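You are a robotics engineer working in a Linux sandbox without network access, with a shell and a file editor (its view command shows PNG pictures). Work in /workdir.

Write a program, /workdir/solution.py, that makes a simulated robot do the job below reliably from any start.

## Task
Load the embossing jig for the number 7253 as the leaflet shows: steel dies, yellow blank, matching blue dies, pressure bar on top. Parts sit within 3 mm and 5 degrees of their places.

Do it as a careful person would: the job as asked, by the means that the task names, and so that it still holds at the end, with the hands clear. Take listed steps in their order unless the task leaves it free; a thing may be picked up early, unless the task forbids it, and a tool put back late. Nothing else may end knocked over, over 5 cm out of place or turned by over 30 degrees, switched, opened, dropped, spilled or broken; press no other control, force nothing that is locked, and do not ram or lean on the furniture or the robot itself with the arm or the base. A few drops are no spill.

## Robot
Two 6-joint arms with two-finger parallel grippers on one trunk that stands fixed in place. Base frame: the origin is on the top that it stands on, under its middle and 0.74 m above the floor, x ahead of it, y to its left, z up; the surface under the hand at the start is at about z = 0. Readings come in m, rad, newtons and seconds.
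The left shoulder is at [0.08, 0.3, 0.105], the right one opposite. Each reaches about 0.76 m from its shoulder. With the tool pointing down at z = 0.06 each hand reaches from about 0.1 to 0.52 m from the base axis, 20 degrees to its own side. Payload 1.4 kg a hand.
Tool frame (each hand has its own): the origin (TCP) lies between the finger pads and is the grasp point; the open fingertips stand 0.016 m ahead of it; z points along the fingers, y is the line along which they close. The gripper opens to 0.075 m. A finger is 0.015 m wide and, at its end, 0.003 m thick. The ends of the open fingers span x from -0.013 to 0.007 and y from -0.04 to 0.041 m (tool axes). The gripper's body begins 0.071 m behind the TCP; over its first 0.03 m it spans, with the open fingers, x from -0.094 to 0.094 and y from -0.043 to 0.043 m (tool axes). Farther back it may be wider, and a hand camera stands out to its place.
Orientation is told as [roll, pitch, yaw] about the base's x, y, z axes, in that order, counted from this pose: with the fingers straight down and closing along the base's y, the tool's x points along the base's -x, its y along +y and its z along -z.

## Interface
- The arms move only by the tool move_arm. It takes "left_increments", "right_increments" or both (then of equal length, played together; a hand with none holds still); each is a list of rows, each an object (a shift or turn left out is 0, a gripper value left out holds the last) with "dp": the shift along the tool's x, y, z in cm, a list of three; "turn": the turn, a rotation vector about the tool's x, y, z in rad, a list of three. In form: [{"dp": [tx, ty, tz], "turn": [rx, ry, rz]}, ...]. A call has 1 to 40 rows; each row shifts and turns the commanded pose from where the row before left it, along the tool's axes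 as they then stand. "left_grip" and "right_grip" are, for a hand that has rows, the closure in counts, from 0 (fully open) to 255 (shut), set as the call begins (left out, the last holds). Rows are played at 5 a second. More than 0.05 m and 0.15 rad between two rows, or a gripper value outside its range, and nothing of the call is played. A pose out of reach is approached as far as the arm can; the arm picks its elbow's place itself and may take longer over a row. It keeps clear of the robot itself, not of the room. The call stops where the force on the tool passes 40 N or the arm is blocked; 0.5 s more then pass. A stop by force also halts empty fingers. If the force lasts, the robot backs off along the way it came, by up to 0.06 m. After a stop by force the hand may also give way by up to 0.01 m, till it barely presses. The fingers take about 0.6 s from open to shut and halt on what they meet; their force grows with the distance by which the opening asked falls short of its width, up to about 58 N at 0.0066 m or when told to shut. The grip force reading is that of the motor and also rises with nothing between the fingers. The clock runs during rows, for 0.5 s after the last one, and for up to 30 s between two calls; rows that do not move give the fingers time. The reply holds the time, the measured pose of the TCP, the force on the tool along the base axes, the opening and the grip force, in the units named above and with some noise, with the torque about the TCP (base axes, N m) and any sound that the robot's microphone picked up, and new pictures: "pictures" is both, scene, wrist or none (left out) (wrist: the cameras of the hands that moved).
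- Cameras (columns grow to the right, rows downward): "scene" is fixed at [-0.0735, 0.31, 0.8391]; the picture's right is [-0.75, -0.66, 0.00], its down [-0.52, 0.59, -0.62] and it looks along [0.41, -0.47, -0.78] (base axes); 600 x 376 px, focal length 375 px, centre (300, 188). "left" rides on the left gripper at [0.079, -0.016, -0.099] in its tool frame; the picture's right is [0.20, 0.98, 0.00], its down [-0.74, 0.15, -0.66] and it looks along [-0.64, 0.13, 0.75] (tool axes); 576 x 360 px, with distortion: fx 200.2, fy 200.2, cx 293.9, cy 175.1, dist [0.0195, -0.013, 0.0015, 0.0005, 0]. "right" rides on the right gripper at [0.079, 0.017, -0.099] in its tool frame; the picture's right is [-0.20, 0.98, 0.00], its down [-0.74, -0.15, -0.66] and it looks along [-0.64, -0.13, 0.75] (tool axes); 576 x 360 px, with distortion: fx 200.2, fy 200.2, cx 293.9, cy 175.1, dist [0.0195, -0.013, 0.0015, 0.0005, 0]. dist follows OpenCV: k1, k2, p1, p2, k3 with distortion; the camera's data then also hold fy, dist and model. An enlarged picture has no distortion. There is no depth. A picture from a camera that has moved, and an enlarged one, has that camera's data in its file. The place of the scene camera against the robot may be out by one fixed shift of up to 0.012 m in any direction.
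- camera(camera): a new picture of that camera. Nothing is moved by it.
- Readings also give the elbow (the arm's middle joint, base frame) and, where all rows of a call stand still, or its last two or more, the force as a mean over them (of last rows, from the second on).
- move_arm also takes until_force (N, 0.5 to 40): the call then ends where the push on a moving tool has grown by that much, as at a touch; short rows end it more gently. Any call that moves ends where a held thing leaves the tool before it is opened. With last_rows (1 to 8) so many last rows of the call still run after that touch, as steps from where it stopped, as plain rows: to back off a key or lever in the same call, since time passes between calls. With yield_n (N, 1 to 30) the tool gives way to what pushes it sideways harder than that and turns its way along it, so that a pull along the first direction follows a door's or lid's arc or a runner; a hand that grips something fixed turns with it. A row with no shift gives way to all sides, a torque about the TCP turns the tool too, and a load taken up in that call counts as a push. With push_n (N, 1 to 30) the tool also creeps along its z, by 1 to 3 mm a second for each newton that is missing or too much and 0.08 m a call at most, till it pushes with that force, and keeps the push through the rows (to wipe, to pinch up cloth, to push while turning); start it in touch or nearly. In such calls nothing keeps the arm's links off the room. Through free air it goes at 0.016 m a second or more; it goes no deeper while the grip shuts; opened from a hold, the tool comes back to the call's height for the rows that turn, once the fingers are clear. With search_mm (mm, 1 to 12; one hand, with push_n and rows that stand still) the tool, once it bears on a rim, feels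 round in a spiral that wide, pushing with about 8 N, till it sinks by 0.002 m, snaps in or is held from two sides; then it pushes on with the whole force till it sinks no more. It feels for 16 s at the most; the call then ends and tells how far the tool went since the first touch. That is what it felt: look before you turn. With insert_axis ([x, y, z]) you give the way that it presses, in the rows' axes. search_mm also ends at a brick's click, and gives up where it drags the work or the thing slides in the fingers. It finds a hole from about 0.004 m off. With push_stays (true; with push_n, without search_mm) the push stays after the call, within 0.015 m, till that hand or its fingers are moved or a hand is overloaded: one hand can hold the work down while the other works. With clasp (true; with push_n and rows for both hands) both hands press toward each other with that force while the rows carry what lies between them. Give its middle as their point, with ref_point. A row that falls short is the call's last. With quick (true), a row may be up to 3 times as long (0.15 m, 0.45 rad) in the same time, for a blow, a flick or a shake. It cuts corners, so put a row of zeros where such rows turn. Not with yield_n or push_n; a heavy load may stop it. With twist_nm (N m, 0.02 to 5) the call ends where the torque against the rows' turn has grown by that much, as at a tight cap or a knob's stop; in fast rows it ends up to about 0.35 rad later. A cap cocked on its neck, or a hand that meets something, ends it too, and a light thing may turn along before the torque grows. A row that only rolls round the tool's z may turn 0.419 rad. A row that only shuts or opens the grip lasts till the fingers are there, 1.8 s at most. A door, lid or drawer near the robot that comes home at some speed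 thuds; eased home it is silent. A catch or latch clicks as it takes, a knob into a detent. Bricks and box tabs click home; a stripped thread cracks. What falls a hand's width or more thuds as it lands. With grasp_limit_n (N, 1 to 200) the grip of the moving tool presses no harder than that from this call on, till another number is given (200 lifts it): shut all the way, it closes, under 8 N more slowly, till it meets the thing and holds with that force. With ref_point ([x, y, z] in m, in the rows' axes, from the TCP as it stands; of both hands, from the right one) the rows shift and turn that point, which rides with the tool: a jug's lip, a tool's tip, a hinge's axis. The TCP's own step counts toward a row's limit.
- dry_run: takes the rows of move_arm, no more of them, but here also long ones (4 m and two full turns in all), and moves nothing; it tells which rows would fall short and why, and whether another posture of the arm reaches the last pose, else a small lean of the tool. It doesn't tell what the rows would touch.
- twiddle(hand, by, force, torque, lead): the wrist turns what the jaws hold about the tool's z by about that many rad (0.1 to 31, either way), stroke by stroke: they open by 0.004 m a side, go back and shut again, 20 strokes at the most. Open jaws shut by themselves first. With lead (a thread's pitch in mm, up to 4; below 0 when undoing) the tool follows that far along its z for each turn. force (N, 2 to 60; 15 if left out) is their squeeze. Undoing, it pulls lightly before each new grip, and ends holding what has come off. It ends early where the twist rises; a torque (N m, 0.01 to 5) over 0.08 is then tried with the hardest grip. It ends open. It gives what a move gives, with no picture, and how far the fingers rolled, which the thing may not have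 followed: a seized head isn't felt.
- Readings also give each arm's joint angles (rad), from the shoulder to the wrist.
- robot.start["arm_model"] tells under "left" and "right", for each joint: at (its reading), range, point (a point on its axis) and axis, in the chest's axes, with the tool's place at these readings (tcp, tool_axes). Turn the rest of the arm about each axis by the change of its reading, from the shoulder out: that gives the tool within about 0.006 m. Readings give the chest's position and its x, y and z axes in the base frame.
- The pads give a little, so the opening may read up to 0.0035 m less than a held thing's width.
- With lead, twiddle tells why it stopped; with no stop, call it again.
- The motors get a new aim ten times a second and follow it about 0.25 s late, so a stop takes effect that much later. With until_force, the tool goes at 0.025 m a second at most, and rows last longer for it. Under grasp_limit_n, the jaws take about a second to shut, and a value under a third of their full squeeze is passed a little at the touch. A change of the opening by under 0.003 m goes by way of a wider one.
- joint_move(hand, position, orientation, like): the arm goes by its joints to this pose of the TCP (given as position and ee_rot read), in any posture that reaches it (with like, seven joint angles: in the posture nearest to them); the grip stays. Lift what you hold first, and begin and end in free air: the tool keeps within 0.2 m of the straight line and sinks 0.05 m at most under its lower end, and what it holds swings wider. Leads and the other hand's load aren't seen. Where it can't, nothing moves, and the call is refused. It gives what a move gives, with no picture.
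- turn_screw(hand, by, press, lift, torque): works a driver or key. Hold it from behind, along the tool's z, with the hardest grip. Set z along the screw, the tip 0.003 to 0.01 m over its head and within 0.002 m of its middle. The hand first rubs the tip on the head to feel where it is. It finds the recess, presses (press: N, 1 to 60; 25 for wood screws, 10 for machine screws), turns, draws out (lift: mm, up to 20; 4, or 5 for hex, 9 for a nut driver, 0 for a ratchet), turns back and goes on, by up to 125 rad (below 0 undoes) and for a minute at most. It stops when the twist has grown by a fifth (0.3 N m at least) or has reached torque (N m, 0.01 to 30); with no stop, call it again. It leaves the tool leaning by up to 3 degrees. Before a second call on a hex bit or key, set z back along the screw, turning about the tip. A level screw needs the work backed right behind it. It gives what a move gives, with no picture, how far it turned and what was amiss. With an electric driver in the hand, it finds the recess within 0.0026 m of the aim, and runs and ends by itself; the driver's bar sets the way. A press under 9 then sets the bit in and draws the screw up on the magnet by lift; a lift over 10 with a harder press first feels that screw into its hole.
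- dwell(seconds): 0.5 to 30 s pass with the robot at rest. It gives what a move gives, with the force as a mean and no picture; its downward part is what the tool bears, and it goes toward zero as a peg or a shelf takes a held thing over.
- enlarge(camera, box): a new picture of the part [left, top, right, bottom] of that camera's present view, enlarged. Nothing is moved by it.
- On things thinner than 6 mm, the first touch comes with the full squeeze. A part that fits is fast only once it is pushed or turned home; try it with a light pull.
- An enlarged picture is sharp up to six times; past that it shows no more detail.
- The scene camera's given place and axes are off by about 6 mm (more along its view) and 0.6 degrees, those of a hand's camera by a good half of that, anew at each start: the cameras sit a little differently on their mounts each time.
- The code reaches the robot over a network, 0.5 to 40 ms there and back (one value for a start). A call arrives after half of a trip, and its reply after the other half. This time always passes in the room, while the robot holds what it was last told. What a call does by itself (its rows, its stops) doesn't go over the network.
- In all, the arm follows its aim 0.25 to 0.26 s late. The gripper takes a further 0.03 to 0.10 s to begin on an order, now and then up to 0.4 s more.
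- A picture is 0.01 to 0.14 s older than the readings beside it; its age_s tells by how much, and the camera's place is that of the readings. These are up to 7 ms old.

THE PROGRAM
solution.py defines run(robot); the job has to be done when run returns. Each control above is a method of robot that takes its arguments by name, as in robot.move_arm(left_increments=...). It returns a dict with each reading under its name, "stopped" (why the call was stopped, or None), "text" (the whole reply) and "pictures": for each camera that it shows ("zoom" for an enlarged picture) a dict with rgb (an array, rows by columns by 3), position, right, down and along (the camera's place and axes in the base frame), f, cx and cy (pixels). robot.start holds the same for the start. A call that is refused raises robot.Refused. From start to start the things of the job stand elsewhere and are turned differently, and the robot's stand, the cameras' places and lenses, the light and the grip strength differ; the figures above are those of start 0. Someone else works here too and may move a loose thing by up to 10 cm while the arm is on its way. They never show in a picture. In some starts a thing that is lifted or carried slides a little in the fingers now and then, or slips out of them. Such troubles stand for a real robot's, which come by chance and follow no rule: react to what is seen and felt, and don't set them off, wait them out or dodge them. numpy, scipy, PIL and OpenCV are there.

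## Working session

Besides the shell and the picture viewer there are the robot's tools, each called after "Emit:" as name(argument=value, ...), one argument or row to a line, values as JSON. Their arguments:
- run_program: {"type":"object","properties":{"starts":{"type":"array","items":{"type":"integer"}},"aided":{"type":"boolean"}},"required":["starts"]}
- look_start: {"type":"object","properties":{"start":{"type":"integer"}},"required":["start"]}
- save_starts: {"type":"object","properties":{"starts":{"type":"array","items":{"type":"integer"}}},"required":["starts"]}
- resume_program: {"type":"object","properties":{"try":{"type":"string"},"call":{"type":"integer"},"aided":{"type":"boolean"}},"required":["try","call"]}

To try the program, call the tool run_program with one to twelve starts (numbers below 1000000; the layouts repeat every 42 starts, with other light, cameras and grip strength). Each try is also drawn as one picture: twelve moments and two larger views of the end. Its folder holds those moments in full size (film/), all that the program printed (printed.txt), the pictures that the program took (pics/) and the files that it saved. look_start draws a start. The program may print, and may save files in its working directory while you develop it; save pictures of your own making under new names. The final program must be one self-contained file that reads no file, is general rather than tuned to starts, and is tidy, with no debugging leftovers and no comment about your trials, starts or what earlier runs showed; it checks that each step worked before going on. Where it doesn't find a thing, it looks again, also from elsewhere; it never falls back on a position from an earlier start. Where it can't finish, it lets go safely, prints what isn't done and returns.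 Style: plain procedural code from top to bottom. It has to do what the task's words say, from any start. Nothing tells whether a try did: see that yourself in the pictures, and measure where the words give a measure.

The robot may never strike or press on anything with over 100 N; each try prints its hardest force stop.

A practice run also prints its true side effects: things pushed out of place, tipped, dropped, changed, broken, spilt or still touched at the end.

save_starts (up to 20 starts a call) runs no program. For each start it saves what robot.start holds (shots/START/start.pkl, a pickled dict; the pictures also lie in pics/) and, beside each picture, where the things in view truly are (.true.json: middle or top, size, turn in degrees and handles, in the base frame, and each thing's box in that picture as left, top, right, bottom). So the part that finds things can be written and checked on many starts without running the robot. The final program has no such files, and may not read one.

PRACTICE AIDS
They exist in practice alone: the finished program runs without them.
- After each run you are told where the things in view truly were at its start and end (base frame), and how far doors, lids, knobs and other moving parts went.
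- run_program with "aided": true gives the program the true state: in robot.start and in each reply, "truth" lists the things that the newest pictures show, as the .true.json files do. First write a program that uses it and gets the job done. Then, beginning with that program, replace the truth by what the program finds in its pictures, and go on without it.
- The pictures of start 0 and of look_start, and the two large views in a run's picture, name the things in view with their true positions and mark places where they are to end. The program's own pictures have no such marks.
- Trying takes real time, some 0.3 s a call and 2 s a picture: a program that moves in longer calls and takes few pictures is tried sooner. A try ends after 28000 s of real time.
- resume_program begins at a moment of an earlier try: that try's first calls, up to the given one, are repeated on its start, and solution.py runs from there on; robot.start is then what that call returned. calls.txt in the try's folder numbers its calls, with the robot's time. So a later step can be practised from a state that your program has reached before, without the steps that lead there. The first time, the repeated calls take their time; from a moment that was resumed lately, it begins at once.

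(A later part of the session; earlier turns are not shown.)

View /workdir/dev/o1.png

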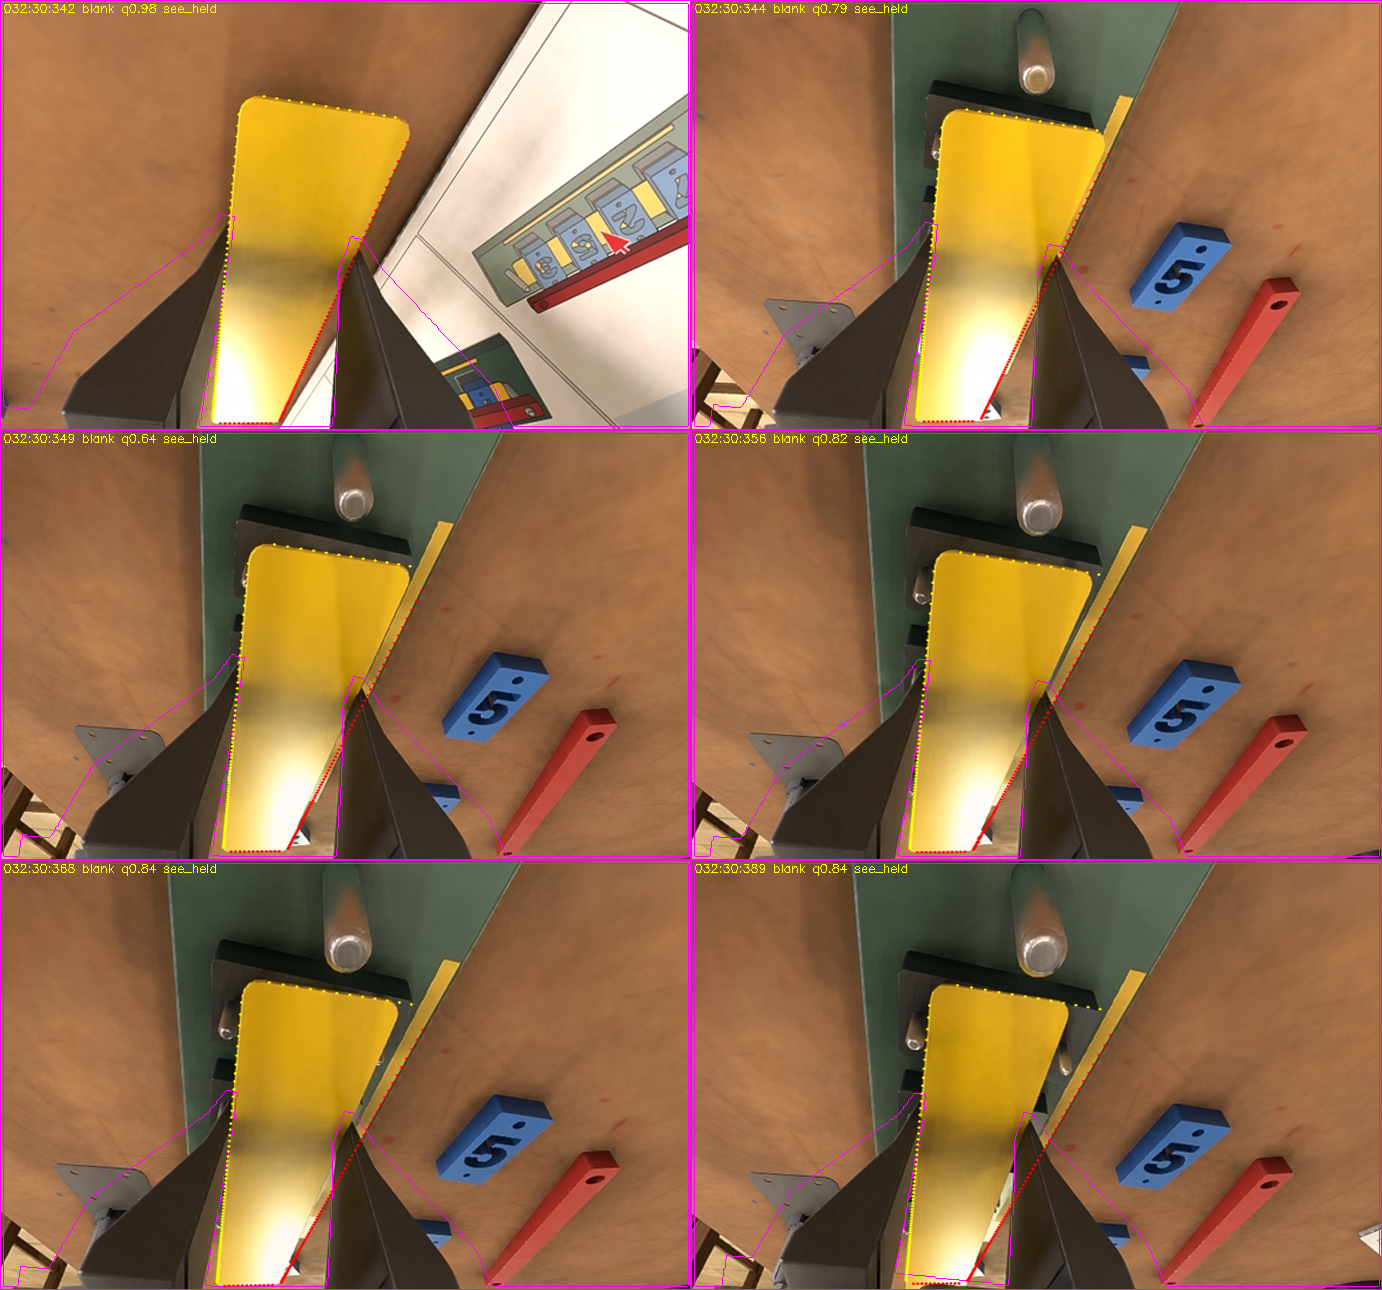

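```bash
cd /workdir/dev; wc src/*.py; cat src/a_geometry.py src/b_vision.py
```

```text
  209  1197  8541 src/a_geometry.py
  443  3459 25551 src/b_vision.py
  230  1272 10483 src/c_motion.py
  455  3221 24287 src/d_plan.py
  255  1747 13302 src/e_job.py
  337  1997 16118 src/f_run.py
 1929 12893 98282 total
"""Loads the embossing jig: steel dies, yellow blank, blue dies, pressure bar.

The hand cameras find the things and measure their poses by fitting edge models to the pictures. Each part is
picked up, turned or handed over by way of the table where the arms need that, steered over its pins by sight
and lowered. Lengths are in metres, angles in radians, poses are 4 x 4 matrices in the base frame.
"""
from contextlib import suppress
from functools import lru_cache
from itertools import product
from types import SimpleNamespace

import cv2
import numpy as np
from scipy.spatial.transform import Rotation

# ---------------------------------------------------------------- the things
# A thing's frame has its origin under its middle. A part's x runs across it and its y along it, toward the top
# of the digit. The jig's x runs along it and its y away from the yellow stripe.

NUMBER, DIES = '7253', ('steel', 'blue')
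ORDER = ['steel ' + d for d in NUMBER] + ['blank'] + ['blue ' + d for d in NUMBER] + ['bar']
SIZE = {'jig': (0.29, 0.1, 0.016), 'steel': (0.032, 0.068, 0.014), 'blue': (0.032, 0.068, 0.014),
        'blank': (0.045, 0.22, 0.001), 'bar': (0.018, 0.26, 0.014)}
COLOUR = {'jig': 'green', 'steel': 'grey', 'blue': 'blue', 'blank': 'yellow', 'bar': 'red'}
SEAT = {'steel': 0.016, 'blank': 0.032, 'blue': 0.033, 'bar': 0.047}
FEET, BATTEN, RELIEF, PIN_TOP, POST_TOP = 0.005, 0.018, 0.002, 0.045, 0.066
# Holes as (y, radius); pins and posts as (x, y, radius, radius of the tip, top).
HOLES = {kind: [(0.02645, 0.0032), (-0.02553, 0.0022)] for kind in DIES}
HOLES['bar'] = [(0.117, 0.0055), (-0.117, 0.0055)]
PINS = [(x, y, radius, tip, PIN_TOP) for x in (-0.075, -0.025, 0.025, 0.075)
        for y, radius, tip in ((0.02645, 0.0027, 0.0017), (-0.02553, 0.00175, 0.001))]
PINS += [(x, 0.0, 0.00465, 0.0032, POST_TOP) for x in (-0.117, 0.117)]
# Outlines of the digits, anticlockwise, in tenths of a millimetre.
DIGITS = {
    '7': """102,149 -102,149 -102,100 45,100 2,33 -32,-29 -53,-94 -58,-149 3,-149 7,-103 18,-57 30,-25 52,21
            102,102""",
    '2': """-57,138 -73,127 -87,111 -97,88 -100,69 -44,65 -35,86 -24,99 -7,105 10,105 23,101 34,91 39,78 39,55
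            32,38 23,26 3,6 -51,-38 -90,-84 -104,-109 -104,-149 103,-149 103,-104 -33,-104 -19,-79 9,-54 62,-11
            86,19 94,34 98,51 97,87 89,109 81,120 65,134 49,142 20,150 -25,148""",
    '5': """-88,149 -98,-16 -42,-16 -33,-7 -18,1 -9,3 15,1 30,-7 39,-18 46,-38 46,-57 38,-82 26,-94 10,-101
            -11,-102 -32,-95 -41,-86 -50,-68 -106,-73 -101,-95 -93,-110 -76,-128 -47,-143 -17,-150 13,-150
            43,-142 71,-127 88,-109 98,-92 105,-69 106,-28 98,1 85,21 73,32 54,43 26,50 -4,49 -41,34 -36,106
            89,106 89,149""",
    '3': """12,150 -24,147 -56,137 -84,113 -93,98 -99,69 -45,65 -37,86 -25,97 -10,103 3,103 23,98 31,90 38,74
            36,49 22,33 8,27 -31,24 -31,-21 7,-21 32,-31 44,-48 45,-69 39,-86 23,-99 -5,-103 -30,-94 -42,-80
            -48,-63 -105,-67 -102,-85 -93,-106 -84,-119 -63,-136 -37,-146 -19,-150 29,-148 59,-139 76,-128
            89,-115 103,-80 104,-59 101,-41 88,-19 76,-9 44,5 76,23 87,36 96,63 96,83 84,115 67,132 45,143"""}
DIGITS = {d: np.array([p.split(',') for p in text.split()], float) / 1e4 for d, text in DIGITS.items()}

# ---------------------------------------------------------------- the arms
# Joints: turn of the base, shoulder, elbow, wrist pitch, wrist side tilt, roll.

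HANDS = ('left', 'right')
SIDE = {'left': 1, 'right': -1}
BASE = {hand: np.array([0.06, 0.3 * SIDE[hand], 0.105]) for hand in HANDS}
SHOULDER, UPPER_ARM, FOREARM, KINK, WRIST = 0.02, 0.264, np.hypot(0.245, 0.06), np.arctan2(0.06, 0.245), 0.074
TOOL = np.array([0.044, 0.0, 0.1663])
LIMITS = np.array([[-2.58, 2.58], [-1.536, 2.059], [KINK + 0.15, 3.054], [-1.536, 1.536], [-1.535, 1.535],
                   [-2.059, 2.059]])
DOWN = np.diag([-1.0, 1.0, -1.0])
FRICTION = np.radians([0.08, 0.42, 0.45, 0.17, 0.14, 0.15])
OPEN = 0.075


def rotation(vector):
    return cv2.Rodrigues(np.asarray(vector, float).reshape(3, 1))[0]


def turn_of(matrix):
    return Rotation.from_matrix(matrix[:3, :3]).as_rotvec()


def rx(angle):
    return rotation([angle, 0, 0])


def ry(angle):
    return rotation([0, angle, 0])


def rz(angle):
    return rotation([0, 0, angle])


def pose(axes=np.eye(3), place=(0, 0, 0)):
    result = np.eye(4)
    result[:3, :3], result[:3, 3] = axes, place
    return result


def inverse(frame):
    return pose(frame[:3, :3].T, -frame[:3, :3].T @ frame[:3, 3])


def apply(frame, points):
    return np.asarray(points, float) @ frame[:3, :3].T + frame[:3, 3]


def shifted(frame, shift):
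    return pose(frame[:3, :3], frame[:3, 3] + shift)


def raised(frame, height):
    return shifted(frame, [0, 0, height])


def distance(a, b):
    return np.linalg.norm(a[:3, 3] - b[:3, 3])


def yaw_of(frame):
    return np.arctan2(frame[1, 0], frame[0, 0])


def tilt_of(frame):
    return np.arccos(np.clip(frame[2, 2], -1, 1))


def lying(x, y, z, yaw):
    return pose(rz(yaw), [x, y, z])


def wrap(angle):
    return (angle + np.pi) % (2 * np.pi) - np.pi


def unit(vectors):
    return vectors / (np.linalg.norm(vectors, axis=-1, keepdims=True) + 1e-12)


def ramp(value, zero, one):
    return np.clip((value - zero) / (one - zero), 0, 1)


def kind_of(name):
    return name.split()[0]


def corners(name, margin=0.0):
    width, length, height = SIZE[kind_of(name)]
    return np.array(list(product((-width / 2 - margin, width / 2 + margin),
                                 (-length / 2 - margin, length / 2 + margin), (0, height))))


def middle_of(name):
    return pose(place=[0, 0, SIZE[kind_of(name)][2] / 2])


def flips(name, frame):
    """The four poses of a part that fill the same box."""
    return [frame @ middle_of(name) @ pose(np.diag(signs)) @ inverse(middle_of(name))
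            for signs in ((1, 1, 1), (-1, -1, 1), (1, -1, -1), (-1, 1, -1))]


def face_up(frame):
    """Which face of a thing at this pose is uppermost: 1, 2, 3 for its x, y, z, below zero for the opposite ones."""
    axis = int(abs(frame[2, :3]).argmax())
    return (axis + 1) * int(np.sign(frame[2, axis]))


@lru_cache(None)
def stance(name, face):
    """A frame like a thing's own, and its size in it, for the thing standing with this face up."""
    size, up = np.array(SIZE[kind_of(name)]), np.eye(3)[abs(face) - 1] * np.sign(face)
    across = np.eye(3)[0 if abs(face) == 3 else 2]
    axes = np.c_[across, np.cross(up, across), up]
    return pose(axes, middle_of(name)[:3, 3] - up * size[abs(face) - 1] / 2), abs(size @ axes)


def foot_of(name, frame):
    return frame @ stance(name, face_up(frame))[0]


def settled(name, frame, z):
    """The pose at which a thing stands level, at height z, on the face that is lowest now."""
    foot = foot_of(name, frame)
    return lying(*foot[:2, 3], z, yaw_of(foot)) @ inverse(foot) @ frame


def slots(name):
    """The poses in the jig's frame that are right for a part."""
    kind = kind_of(name)
    if kind in DIES:
        return [lying(0.05 * (NUMBER.index(name[-1]) - 1.5), 0, SEAT[kind], 0)]
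    return [lying(0, 0, SEAT[kind], yaw) for yaw in (np.pi / 2, -np.pi / 2)]


def forward(hand, joints):
    base, shoulder, elbow, wrist, side, roll = joints
    forearm, pitch = shoulder + elbow - KINK, shoulder + elbow + wrist - np.pi
    out = SHOULDER + UPPER_ARM * np.sin(shoulder) + FOREARM * np.sin(forearm) - WRIST * np.sin(pitch)
    up = UPPER_ARM * np.cos(shoulder) + FOREARM * np.cos(forearm) - WRIST * np.cos(pitch)
    axes = rz(base) @ ry(pitch) @ rx(side) @ rz(roll) @ DOWN
    return pose(axes, BASE[hand] + [out * np.cos(base), out * np.sin(base), up] + axes @ TOOL)


def joints_for(hand, tool):
    """The joints for a tool pose; beyond its reach the arm is stretched toward it."""
    wrist = tool[:3, 3] - tool[:3, :3] @ TOOL - BASE[hand]
    base = np.arctan2(wrist[1], wrist[0])
    axes = rz(-base) @ tool[:3, :3] @ DOWN
    side, pitch = -np.arcsin(np.clip(axes[1, 2], -1, 1)), np.arctan2(axes[0, 2], axes[2, 2])
    out, up = np.hypot(wrist[0], wrist[1]) - SHOULDER + WRIST * np.sin(pitch), wrist[2] + WRIST * np.cos(pitch)
    bend = np.arccos(np.clip((out ** 2 + up ** 2 - UPPER_ARM ** 2 - FOREARM ** 2) / (2 * UPPER_ARM * FOREARM), -1, 1))
    shoulder = np.arctan2(out, up) - np.arctan2(FOREARM * np.sin(bend), UPPER_ARM + FOREARM * np.cos(bend))
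    return np.array([base, shoulder, bend + KINK, np.pi + pitch - shoulder - bend - KINK, side,
                     np.arctan2(axes[1, 0], axes[1, 1])])


# ---------------------------------------------------------------- pictures

def picture_pose(picture):
    u, _, vt = np.linalg.svd(np.array([picture['right'], picture['down'], picture['along']], float).T)
    return pose(u @ vt, picture['position'])


def make_view(picture, camera_pose, cast):
    """A picture with its camera and a map for each colour; the table sets the white balance, kept in cast."""
    rgb = picture['rgb'].astype(np.float32)
    log = np.log(cv2.GaussianBlur(rgb, (0, 0), 0.7) + 6)
    u, v, light = log[..., 0] - log[..., 1], log[..., 2] - log[..., 1], log.mean(2)
    wood = (u > 0.15) & (u < 0.6) & (v < -0.15) & (v > -0.65) & (log[..., 1] > 3.6)
    if wood.mean() > 0.3:
        cast[:] = np.clip([np.median(u[wood]) - 0.33, np.median(v[wood]) + 0.38], -0.1, 0.1)
    u, v = u - cast[0], v - cast[1]
    light = light - (np.median(light[wood]) if wood.mean() > 0.08 else np.log(100))
    neutral = ramp(np.maximum(abs(u - 0.02), abs(v + 0.03)), 0.22, 0.13)
    maps = {'green': ramp(-u - v, 0.1, 0.24) * ramp(u, 0.14, 0.02) * ramp(v, -0.7, -0.55),
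            'yellow': ramp(v, -0.6, -0.85) * ramp(u, 0.5, 0.38) * ramp(light, -0.35, -0.1),
            'red': ramp(u + 0.85 * v, 0.18, 0.4) * ramp(u, 0.3, 0.45),
            'blue': ramp(v - u, 0.25, 0.55),
            'grey': neutral * ramp(light, 0.5, 0.25),
            'white': neutral * ramp(light, 0.15, 0.45),
            'table': ramp(u, 0.14, 0.22) * ramp(v, -0.14, -0.24) * ramp(v, -0.8, -0.65) * ramp(u + 0.85 * v, 0.3, 0.18)}
    return SimpleNamespace(rgb=rgb, maps={name: m.astype(np.float32) for name, m in maps.items()}, pose=camera_pose,
                           f=picture['f'], centre=np.array([picture['cx'], picture['cy']]),
                           clear=np.ones(rgb.shape[:2], np.float32))


def project(view, points):
    local = (np.asarray(points) - view.pose[:3, 3]) @ view.pose[:3, :3]
    return view.f * local[..., :2] / np.maximum(local[..., 2:], 1e-3) + view.centre


def sample(image, pixels):
    at = np.clip(pixels - 0.5, -1e4, 1e4).astype(np.float32)
    return cv2.remap(image, at[..., 0], at[..., 1], cv2.INTER_LINEAR)


def cover(view, points):
    """Marks what a convex body hides in the picture."""
    local = (points - view.pose[:3, 3]) @ view.pose[:3, :3]
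    pixels = np.clip(project(view, points[local[:, 2] > 0.005]), -2e4, 2e4).astype(np.int32)
    if len(pixels) > 2:
        cv2.fillConvexPoly(view.clear, cv2.convexHull(pixels), 0)


def cover_hand(view, tool, opening):
    """Marks what the fingers and the gripper's body hide. A finger's front edge stands back from its pad."""
    sections = [(0.0165, -0.009, 0.0075, 0.0045, 0), (-0.005, -0.016, 0.010, 0.008, 0),
                (-0.052, -0.04, 0.015, 0.026, 0.003), (-0.078, -0.09, 0.015, 0.026, 0.0035)]
    for side, pair in product((-1, 1), zip(sections, sections[1:])):
        cover(view, apply(tool, [(x, side * (opening / 2 + y), z) for z, back, front, thick, recess in pair
                                 for x, y in ((back, 0), (back, thick), (front, recess), (front, thick))]))
    cover(view, apply(tool, list(product((-0.09, 0.02), (-0.05, 0.05), (-0.073, -0.16)))))


# ---------------------------------------------------------------- edge models and their fit

def trace(polygon, z, step, trim=0.0):
    """Points along an anticlockwise polygon, with their outward normals."""
    points, normals = [], []
    for a, b in zip(polygon, np.roll(polygon, -1, 0)):
        length, along = np.linalg.norm(b - a) - 2 * trim, unit(b - a)
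        count = max(1, round(length / step))
        for s in trim + (np.arange(count) + 0.5) / count * length:
            points.append([*(a + along * s), z])
            normals.append([along[1], -along[0], 0])
    return np.array(points), np.array(normals)


def rectangle(width, length):
    return np.array([(-1, -1), (1, -1), (1, 1), (-1, 1)]) * [width / 2, length / 2]


@lru_cache(None)
def outlines(name, face):
    """The edges of the face that is up, in the frame of that stance, and the markings on the thing's own top."""
    kind = kind_of(name)
    (width, length, tall), height = stance(name, face)[1], SIZE[kind][2]
    lines = {'top': trace(rectangle(width, length), tall, 0.002 if kind in DIES else 0.003, min(0.004, width / 4))}
    if kind == 'jig':
        lines['stripe'] = trace(rectangle(0.2, 0.006) + [0, -0.045], height, 0.003, 0.001)
    if kind in HOLES:
        ring = np.array([[np.cos(a), np.sin(a), 0] for a in np.arange(20) * np.pi / 10])
        lines['holes'] = (np.vstack([[0, y, height] + radius * ring for y, radius in HOLES[kind]]),
                          np.vstack([-ring, -ring]))
    if kind == 'steel':
        lines['digit'] = trace(DIGITS[name[-1]], height + RELIEF, 0.0015)
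    if kind == 'blue':
        points, normals = trace(DIGITS[name[-1]], height, 0.0015, 0.0002)
        lines['digit'] = (points + 0.001 * normals, -normals)
    return lines


def flat_edge(points, normals, colour, rule):
    return points, np.cross([0, 0, 1], normals), normals, colour, rule


def body_edges(name, face, eye):
    """The outline of a thing's body, and the creases within it, for an eye in the frame of its stance."""
    colour, rounding = COLOUR[kind_of(name)], 0.0012 if name == 'jig' else 0.0
    points, normals = outlines(name, face)['top']
    ahead, tangents = ((eye - points) * normals).sum(1), np.cross([0, 0, 1], normals)
    near, rim = ahead > 0, points - rounding * (normals + [0, 0, 1])
    rim[near, 2] = 0.0003 if kind_of(name) in DIES else 0.6 * rounding
    out = unit(np.cross(tangents, rim - eye))
    out *= np.sign((out * (normals + np.outer(np.where(near, -1, 1), [0, 0, 1]))).sum(1))[:, None]
    rim += rounding * out
    apart = ahead * points[:, 2] > 0.002 * np.linalg.norm(eye - points, axis=1)
    apart &= kind_of(name) not in DIES or face != 3
    found = [(rim[part], tangents[part], out[part], colour, rule) for part, rule in ((~near, 'rim'), (near, 'foot'))]
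    found.append(flat_edge((points - 0.3 * rounding * (normals + [0, 0, 1]))[apart], normals[apart], colour, 'crease'))
    width, length, tall = stance(name, face)[1]
    for corner in rectangle(width, length) if abs(face) < 3 else []:
< truncated lines 334-412 >
...ints - frame[:3, 3], shift)]


def pin_rows(view, frame, reach, screens):
    """Rows like those of the edges, for the bright tops of the jig's pins and posts."""
    eye, rows = apply(inverse(frame), view.pose[:3, 3]), [np.zeros((0, 9))]
    for x, y, radius, tip, top in PINS:
        centre, slant = apply(frame, [[x, y, top]]), (eye[:2] - [x, y]) / (eye[2] - top)
        scale, step = view.f / np.linalg.norm(centre - view.pose[:3, 3]), radius / 6
        if np.linalg.norm(slant) > 1.8 or radius * scale < 2.5 or not visible(view, centre, screens)[0]:
            continue
        span, cell = min(max(reach / scale, 0.0015), 0.012), ground((0, 0), (12 * step,) * 2, step, 0)[..., :2]
        shaft = np.min([np.linalg.norm(cell - slant * depth, axis=2) for depth in np.arange(1, 8) * radius], 0) - radius
        cap = np.linalg.norm(cell, axis=2) - tip
        ring = (np.minimum(shaft, cap) > step) & (cap < 5 * step) & (cell @ unit(slant) < tip)
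        grid = apply(frame, ground((x, y), (span + 12 * step,) * 2, step, top))
        match = cv2.matchTemplate(np.log(sample(view.rgb, project(view, grid)).min(2) + 20),
                                  np.float32((cap < 0) / (cap < 0).sum() - ring / ring.sum()), cv2.TM_CCORR)
        grid = grid[12:-12, 12:-12]
        score = match * np.exp(-0.3 * (np.linalg.norm(grid - centre, axis=2) / span) ** 2)
        peak = np.maximum(score - 0.9 * score.max(), 0) + 1e-9
        offset = project(view, np.tensordot(peak, grid, 2) / peak.sum()) - project(view, centre[0])
        loose = max(1, 0.0012 * scale / reach)
        rows.append(np.c_[slopes_at(view, centre[[0, 0]], np.eye(2), frame) / loose / 2, offset / loose / 2,
                          [ramp(match.max(), 0.1, 0.35)] * 2, [20, 20]])
    return np.vstack(rows)


def edge_rows(view, name, frame, reach, riders, screens, pinned):
    """For each visible edge point: how a motion of the thing shifts it in the picture, its offset, its weight."""
    pieces = {name: frame, **{part: frame @ seat for part, seat in riders.items()}}
    rows = [pin_rows(view, frame, reach, {**pieces, **screens}) if name == 'jig' else np.zeros((0, 9))]
    for piece, where in pieces.items():
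        others = {other: there for other, there in {**pieces, **screens}.items() if other != piece}
        for points, tangents, normals, colour, rule in edges(piece, where, view.pose[:3, 3], pinned or piece != name):
            seen = visible(view, apply(where, points), others) if len(points) else []
            if not any(seen):
                continue
            world, axes = apply(where, points[seen]), where[:3, :3].T
            pixels = project(view, world)
            along = unit(project(view, world + 1e-4 * tangents[seen] @ axes) - pixels)
            across = np.c_[along[:, 1], -along[:, 0]]
            across *= np.sign(((project(view, world + 1e-4 * normals[seen] @ axes) - pixels) * across).sum(1))[:, None]
            rows.append(np.c_[slopes_at(view, world, across, frame), np.transpose(seek(view, pixels, across, colour, rule, reach)),
                              np.full(len(world), 0.5 if rule == 'foot' or (rule, piece) == ('crease', 'jig') else 1)])
    return np.vstack(rows)


def match_edges(views, name, guess, spread, doubt, riders, screens, pinned):
    """Draws a thing's edges onto those in the pictures, from coarse to fine."""
    frame, axes = guess.copy(), np.kron(np.eye(2), guess[:3, :3])
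    prior = axes @ np.diag(1 / np.square(spread)) @ axes.T
    scales = [view.f / np.linalg.norm(view.pose[:3, 3] - guess[:3, 3]) for view in views]
    for level in doubt * 0.65 ** np.arange(int(np.log(doubt * max(scales) / 2) / np.log(1 / 0.65)) + 3):
        reaches = [np.clip(level * scale, 2, 40) for scale in scales]
        blocks = [edge_rows(view, name, frame, reach, riders, screens, pinned) for view, reach in zip(views, reaches)]
        rows, reach = np.vstack(blocks), np.repeat(reaches, [len(block) for block in blocks])
        if len(rows) < 30:
            return SimpleNamespace(pose=guess, quality=0.0, ends=0.0)
        slopes, offsets, sure, worth = rows[:, :6], *rows[:, 6:].T
        done, step = np.r_[frame[:3, 3] - guess[:3, 3], turn_of(frame[:3, :3] @ guess[:3, :3].T)], np.zeros(6)
        for width in (0.6, 0.4, 0.3, 0.3, 0.3):
            weight = sure * worth / (1 + ((offsets - slopes @ step) / (width * reach)) ** 2) ** 2 * 4 / reach ** 2
            information = slopes.T @ (slopes * weight[:, None])
            step = np.linalg.solve(information + prior, slopes.T @ (weight * offsets) - prior @ done)
        frame = pose(rotation(step[3:]) @ frame[:3, :3], frame[:3, 3] + step[:3])
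    good, worth = (sure > 0.2) & (abs(offsets - slopes @ step) < 1), np.minimum(worth, 8)
    ends = worth * (abs(slopes[:, :3] @ frame[:3, :2]).argmax(1) == (name != 'jig'))
    return SimpleNamespace(pose=frame, quality=np.average(good, weights=worth), ends=(good @ ends + 0.5) / (ends.sum() + 1),
                           error=np.linalg.inv(information + np.eye(6)))


def fit(views, name, guess, spread, doubt, riders={}, screens={}, pinned=False):
    """The pose near the guess at which a thing's edges lie on those in the pictures, and the share of them that do.

    spread is how far it may be shifted along and turned about the guess's axes, doubt how far its edges may be.
    riders are parts that sit on the thing (in its frame), screens are parts that may hide it. A pinned part
    has pins in its holes. A long thing whose sides fit is slid along them till its ends fit too.
    """
    first = best = match_edges(views, name, guess, spread, doubt, riders, screens, pinned)
    if kind_of(name) not in DIES and first.quality > 0.5 and not (pinned and name == 'bar'):
        for shift in (0.008, -0.008, 0.018, -0.018, 0.03, -0.03):
            if best.ends < 0.48:
                slid = shifted(first.pose, shift * first.pose[:3, int(name != 'jig')])
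                found = match_edges(views, name, slid, spread, 0.006, riders, screens, pinned)
                best = found if found.ends > max(best.ends, 0.3) + 0.1 and found.quality > first.quality - 0.02 else best
    if name == 'jig':
        best.quality *= 0.6 + 0.4 * ramp(best.ends, 0.3, 0.5)
    return best


# ---------------------------------------------------------------- finding things in a picture

def ground(centre, half, step, z):
    """A grid of points on a level plane; its rows run along y and its columns along x."""
    x, y = (c + np.arange(-round(h / step), round(h / step) + 1) * step for c, h in zip(centre, half))
    return np.dstack([*np.meshgrid(x, y), np.full((len(y), len(x)), z)])


def disc(diameter):
    return cv2.getStructuringElement(cv2.MORPH_ELLIPSE, (diameter | 1,) * 2)


def overhead(view, image, grid):
    """An image of the view as it lies on the grid, without what is hidden or seen too flat."""
    rays = grid - view.pose[:3, 3]
    steep = -rays[..., 2] > 0.3 * np.linalg.norm(rays, axis=2)
    return sample(image * view.clear, project(view, grid)) * steep


def long_guesses(view, name, z):
    """Poses of the patches that have the colour and the size of the jig, the blank or the bar."""
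    grid = ground((0.4, 0), (0.6, 1.0), 0.002, z + SIZE[name][2] / 2)
    patch = (overhead(view, view.maps[COLOUR[name]], grid) > 0.5).astype(np.uint8)
    patch = cv2.morphologyEx(patch, cv2.MORPH_CLOSE, disc(9))
    guesses, (short, long) = [], sorted(SIZE[name][:2])
    for contour in cv2.findContours(patch, cv2.RETR_EXTERNAL, cv2.CHAIN_APPROX_SIMPLE)[0]:
        (x, y), (a, b), angle = cv2.minAreaRect(grid[contour[:, 0, 1], contour[:, 0, 0], :2].astype(np.float32))
        if 0.8 < max(a, b) / long < 1.3 and 0.7 * short < min(a, b) < 1.25 * short + 0.025:
            yaw = np.radians(angle) + (0 if (a > b) == (name == 'jig') else np.pi / 2)
            guesses.append(lying(x, y, z, yaw))
    return guesses


def shows_stripe(view, frame):
    """Whether the yellow stripe shows on the side where a jig at this pose has it, and not on the other."""
    band = ground((0, -0.045), (0.094, 0.002), 0.002, SIZE['jig'][2])
    own, other = (overhead(view, view.maps['yellow'], apply(frame, band * [1, side, 1])).mean() for side in (1, -1))
    return own > 0.08 + 3 * other


def turned_patch(polygon, degrees, step, half):
    """A picture, 2 * half + 1 pixels wide, of a polygon turned about its middle."""
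    points = polygon @ rz(np.radians(degrees))[:2, :2].T / step + half
    return cv2.fillPoly(np.zeros((2 * half + 1,) * 2, np.float32), [np.round(points * 16).astype(np.int32)], 1.0, shift=4)


def die_spots(view, kind):
    """Places within the arms' reach where a patch of a die's size and colour lies on the bare table."""
    grid, maps = ground((0.42, 0), (0.42, 1.05), 0.003, 0.012), view.maps
    shade = np.minimum(maps['grey'] + maps['white'], 1) if kind == 'steel' else maps['blue']
    body, table, score = overhead(view, shade, grid), overhead(view, maps['table'], grid), 0
    for degrees in range(0, 180, 15):
        top, gap, wide = (turned_patch(rectangle(0.026 + more, 0.06 + more), degrees, 0.003, 20)
                          for more in (0, 0.024, 0.04))
        around = cv2.filter2D(table, -1, (wide - gap) / (wide - gap).sum())
        score = np.maximum(score, cv2.filter2D(body, -1, top / top.sum()) * ramp(around, 0.5, 0.85))
    score *= np.min([np.linalg.norm(grid[..., :2] - base[:2], axis=2) for base in BASE.values()], 0) < 0.8
    score, spots = score * (score >= cv2.dilate(score, disc(13))), []
    while score.max() > 0.35 and len(spots) < 6:
        spots.append(grid.reshape(-1, 3)[score.argmax()] * [1, 1, 0])
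        score *= np.linalg.norm(grid - spots[-1], axis=2) > 0.04
    return spots


def pattern_size(kind):
    """The size of a pixel of a thing's pattern, and how many of them lie on each side of its middle."""
    step = 0.001 if kind in DIES else 0.002
    return step, round(np.hypot(*SIZE[kind][:2]) / 2 / step) + 6


@lru_cache(None)
def pattern(name, face, degrees):
    """A picture of the face that is up: high on the body, low around it and on a die's digit."""
    kind = kind_of(name)
    (step, half), (width, length, _) = pattern_size(kind), stance(name, face)[1]
    top, mask = (turned_patch(rectangle(width + more, length + more), degrees, step, half) for more in (-step, 12 * step))
    if (kind, face) in (('steel', 3), ('blue', 3), ('blue', -3)):
        digit = DIGITS[name[-1]] * [1, np.sign(face)]
        top -= turned_patch(digit, degrees, step, half) * (2 if kind == 'steel' else 1.5)
    top = cv2.GaussianBlur(top, (0, 0), 1.0)
    top = (top - top[mask > 0].mean()) * mask
    return top / np.linalg.norm(top)


def best_match(view, names, guess, reach, turns, others={}):
    """(score, name, pose) for the name, shift and turn (in degrees) of the guess that match the picture best.

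    others are known parts of the same colour; they count for less.
    """
    kind, eye, face = kind_of(names[0]), view.pose[:3, 3], face_up(guess)
    (step, half), (foot, size) = pattern_size(kind), stance(names[0], face)
    grid = ground((0, 0), (reach + half * step,) * 2, step, size[2] + (kind == 'steel') * RELIEF / 2)
    world, grid = apply(guess @ foot, grid), grid[half:-half, half:-half, :2]
    body = overhead(view, view.maps[COLOUR[kind]], world)
    if kind == 'blue':
        blue = overhead(view, view.rgb[..., 2], world)
        top = np.percentile(blue[body > 0.5], 70) if (body > 0.5).any() else 255
        body = body * ramp(blue, 0.4 * top + 1, 0.9 * top + 2)
    else:
        body = body - overhead(view, view.maps['white' if kind == 'steel' else 'table'], world)
    for other, frame in others.items():
        body[hidden(2 * world.reshape(-1, 3) - eye, eye, other, frame).reshape(body.shape)] *= 0.4
    ranked, near = [], 1 - 1.5 * np.linalg.norm(grid, axis=2)
    for name, degrees in product(names, turns):
        match = near * cv2.matchTemplate(body.astype(np.float32), pattern(name, face, degrees), cv2.TM_CCORR)
        ranked.append((match.max(), name, degrees, *grid.reshape(-1, 2)[match.argmax()]))
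    score, name, degrees, x, y = max(ranked)
    return score, name, guess @ foot @ lying(x, y, 0, np.radians(degrees)) @ inverse(foot)


@lru_cache(None)
def marking(name):
    """A grid on a die's top and how light the die is there: a bright digit, or a dark digit and dark holes."""
    blue = kind_of(name) == 'blue'
    grid = ground((0, 0), (0.013, 0.031 if blue else 0.018), 0.0005, 0.014 if blue else 0.0155)
    shape = cv2.fillPoly(np.zeros(grid.shape[:2], np.float32),
                         [np.round((DIGITS[name[-1]] - grid[0, 0, :2]) * 2000).astype(np.int32)], 1.0)
    if blue:
        shape = -cv2.dilate(shape, disc(5))
        for y, radius in HOLES['blue']:
            shape[np.linalg.norm(grid[..., :2] - [0, y], axis=2) < radius] = -1
    return grid, cv2.GaussianBlur(shape, (0, 0), 1.5)


def read_digit(view, kind, frame):
    """(agreement, name, pose) for the digit that a die shows, and the way round at which the die then lies."""
    readings = [(0.0, kind, frame)]
    for digit, turned in product(NUMBER, flips(kind, frame)):
        grid, shape = marking(f'{kind} {digit}')
        side = facing(kind, apply(inverse(turned), view.pose[:3, 3]))
        pixels = project(view, apply(turned, grid * [1, 1, side > 0]))
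        seen = sample(view.clear, pixels) > 0.99
        if seen.mean() > 0.6 and (side > 0 or (side, kind) == (-1, 'blue')):
            channel = 2 if kind == 'blue' or face_up(turned) == 3 else 0
            light, shape = sample(view.rgb[..., channel], pixels)[seen], shape[seen]
            readings.append((unit(light - light.mean()) @ unit(shape - shape.mean()), f'{kind} {digit}', turned))
    return max(readings, key=lambda reading: reading[0])


def fingertip(view, point):
    """The direction, in the camera's axes, of a fingertip that shows against the table near this point."""
    size = int(0.016 * view.f / np.linalg.norm(point - view.pose[:3, 3]))
    left, top = np.maximum(project(view, point) - size, 0).astype(int)
    window = np.s_[top:top + 2 * size, left:left + 2 * size]
    table, warmth = view.maps['table'][window] > 0.5, view.rgb[window][..., 0] - view.rgb[window][..., 2]
    if table.mean() < 0.4:
        return None
    cool = cv2.resize(warmth, None, fx=4, fy=4, interpolation=cv2.INTER_CUBIC) < 0.55 * np.median(warmth[table])
    labels = cv2.connectedComponents(cool.astype(np.uint8))[1]
    rows, columns = np.nonzero(labels == 1 + np.bincount(labels[-1], minlength=2)[1:].argmax())
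    millimetre = size / 4
    widths = [np.sum(rows == rows.min(initial=10000) + int(depth * millimetre)) / millimetre for depth in (1, 4, 7)]
    if not (2.5 < widths[0] < 5 and 5 < widths[1] < 8.5 and 7.5 < widths[2] < 12.5):
        return None
    pixel = [left + (columns[rows < rows.min() + 1.3 * millimetre].mean() + 0.5) / 4, top + rows.min() / 4]
    return unit(np.r_[(pixel - view.centre) / view.f, 1])
```

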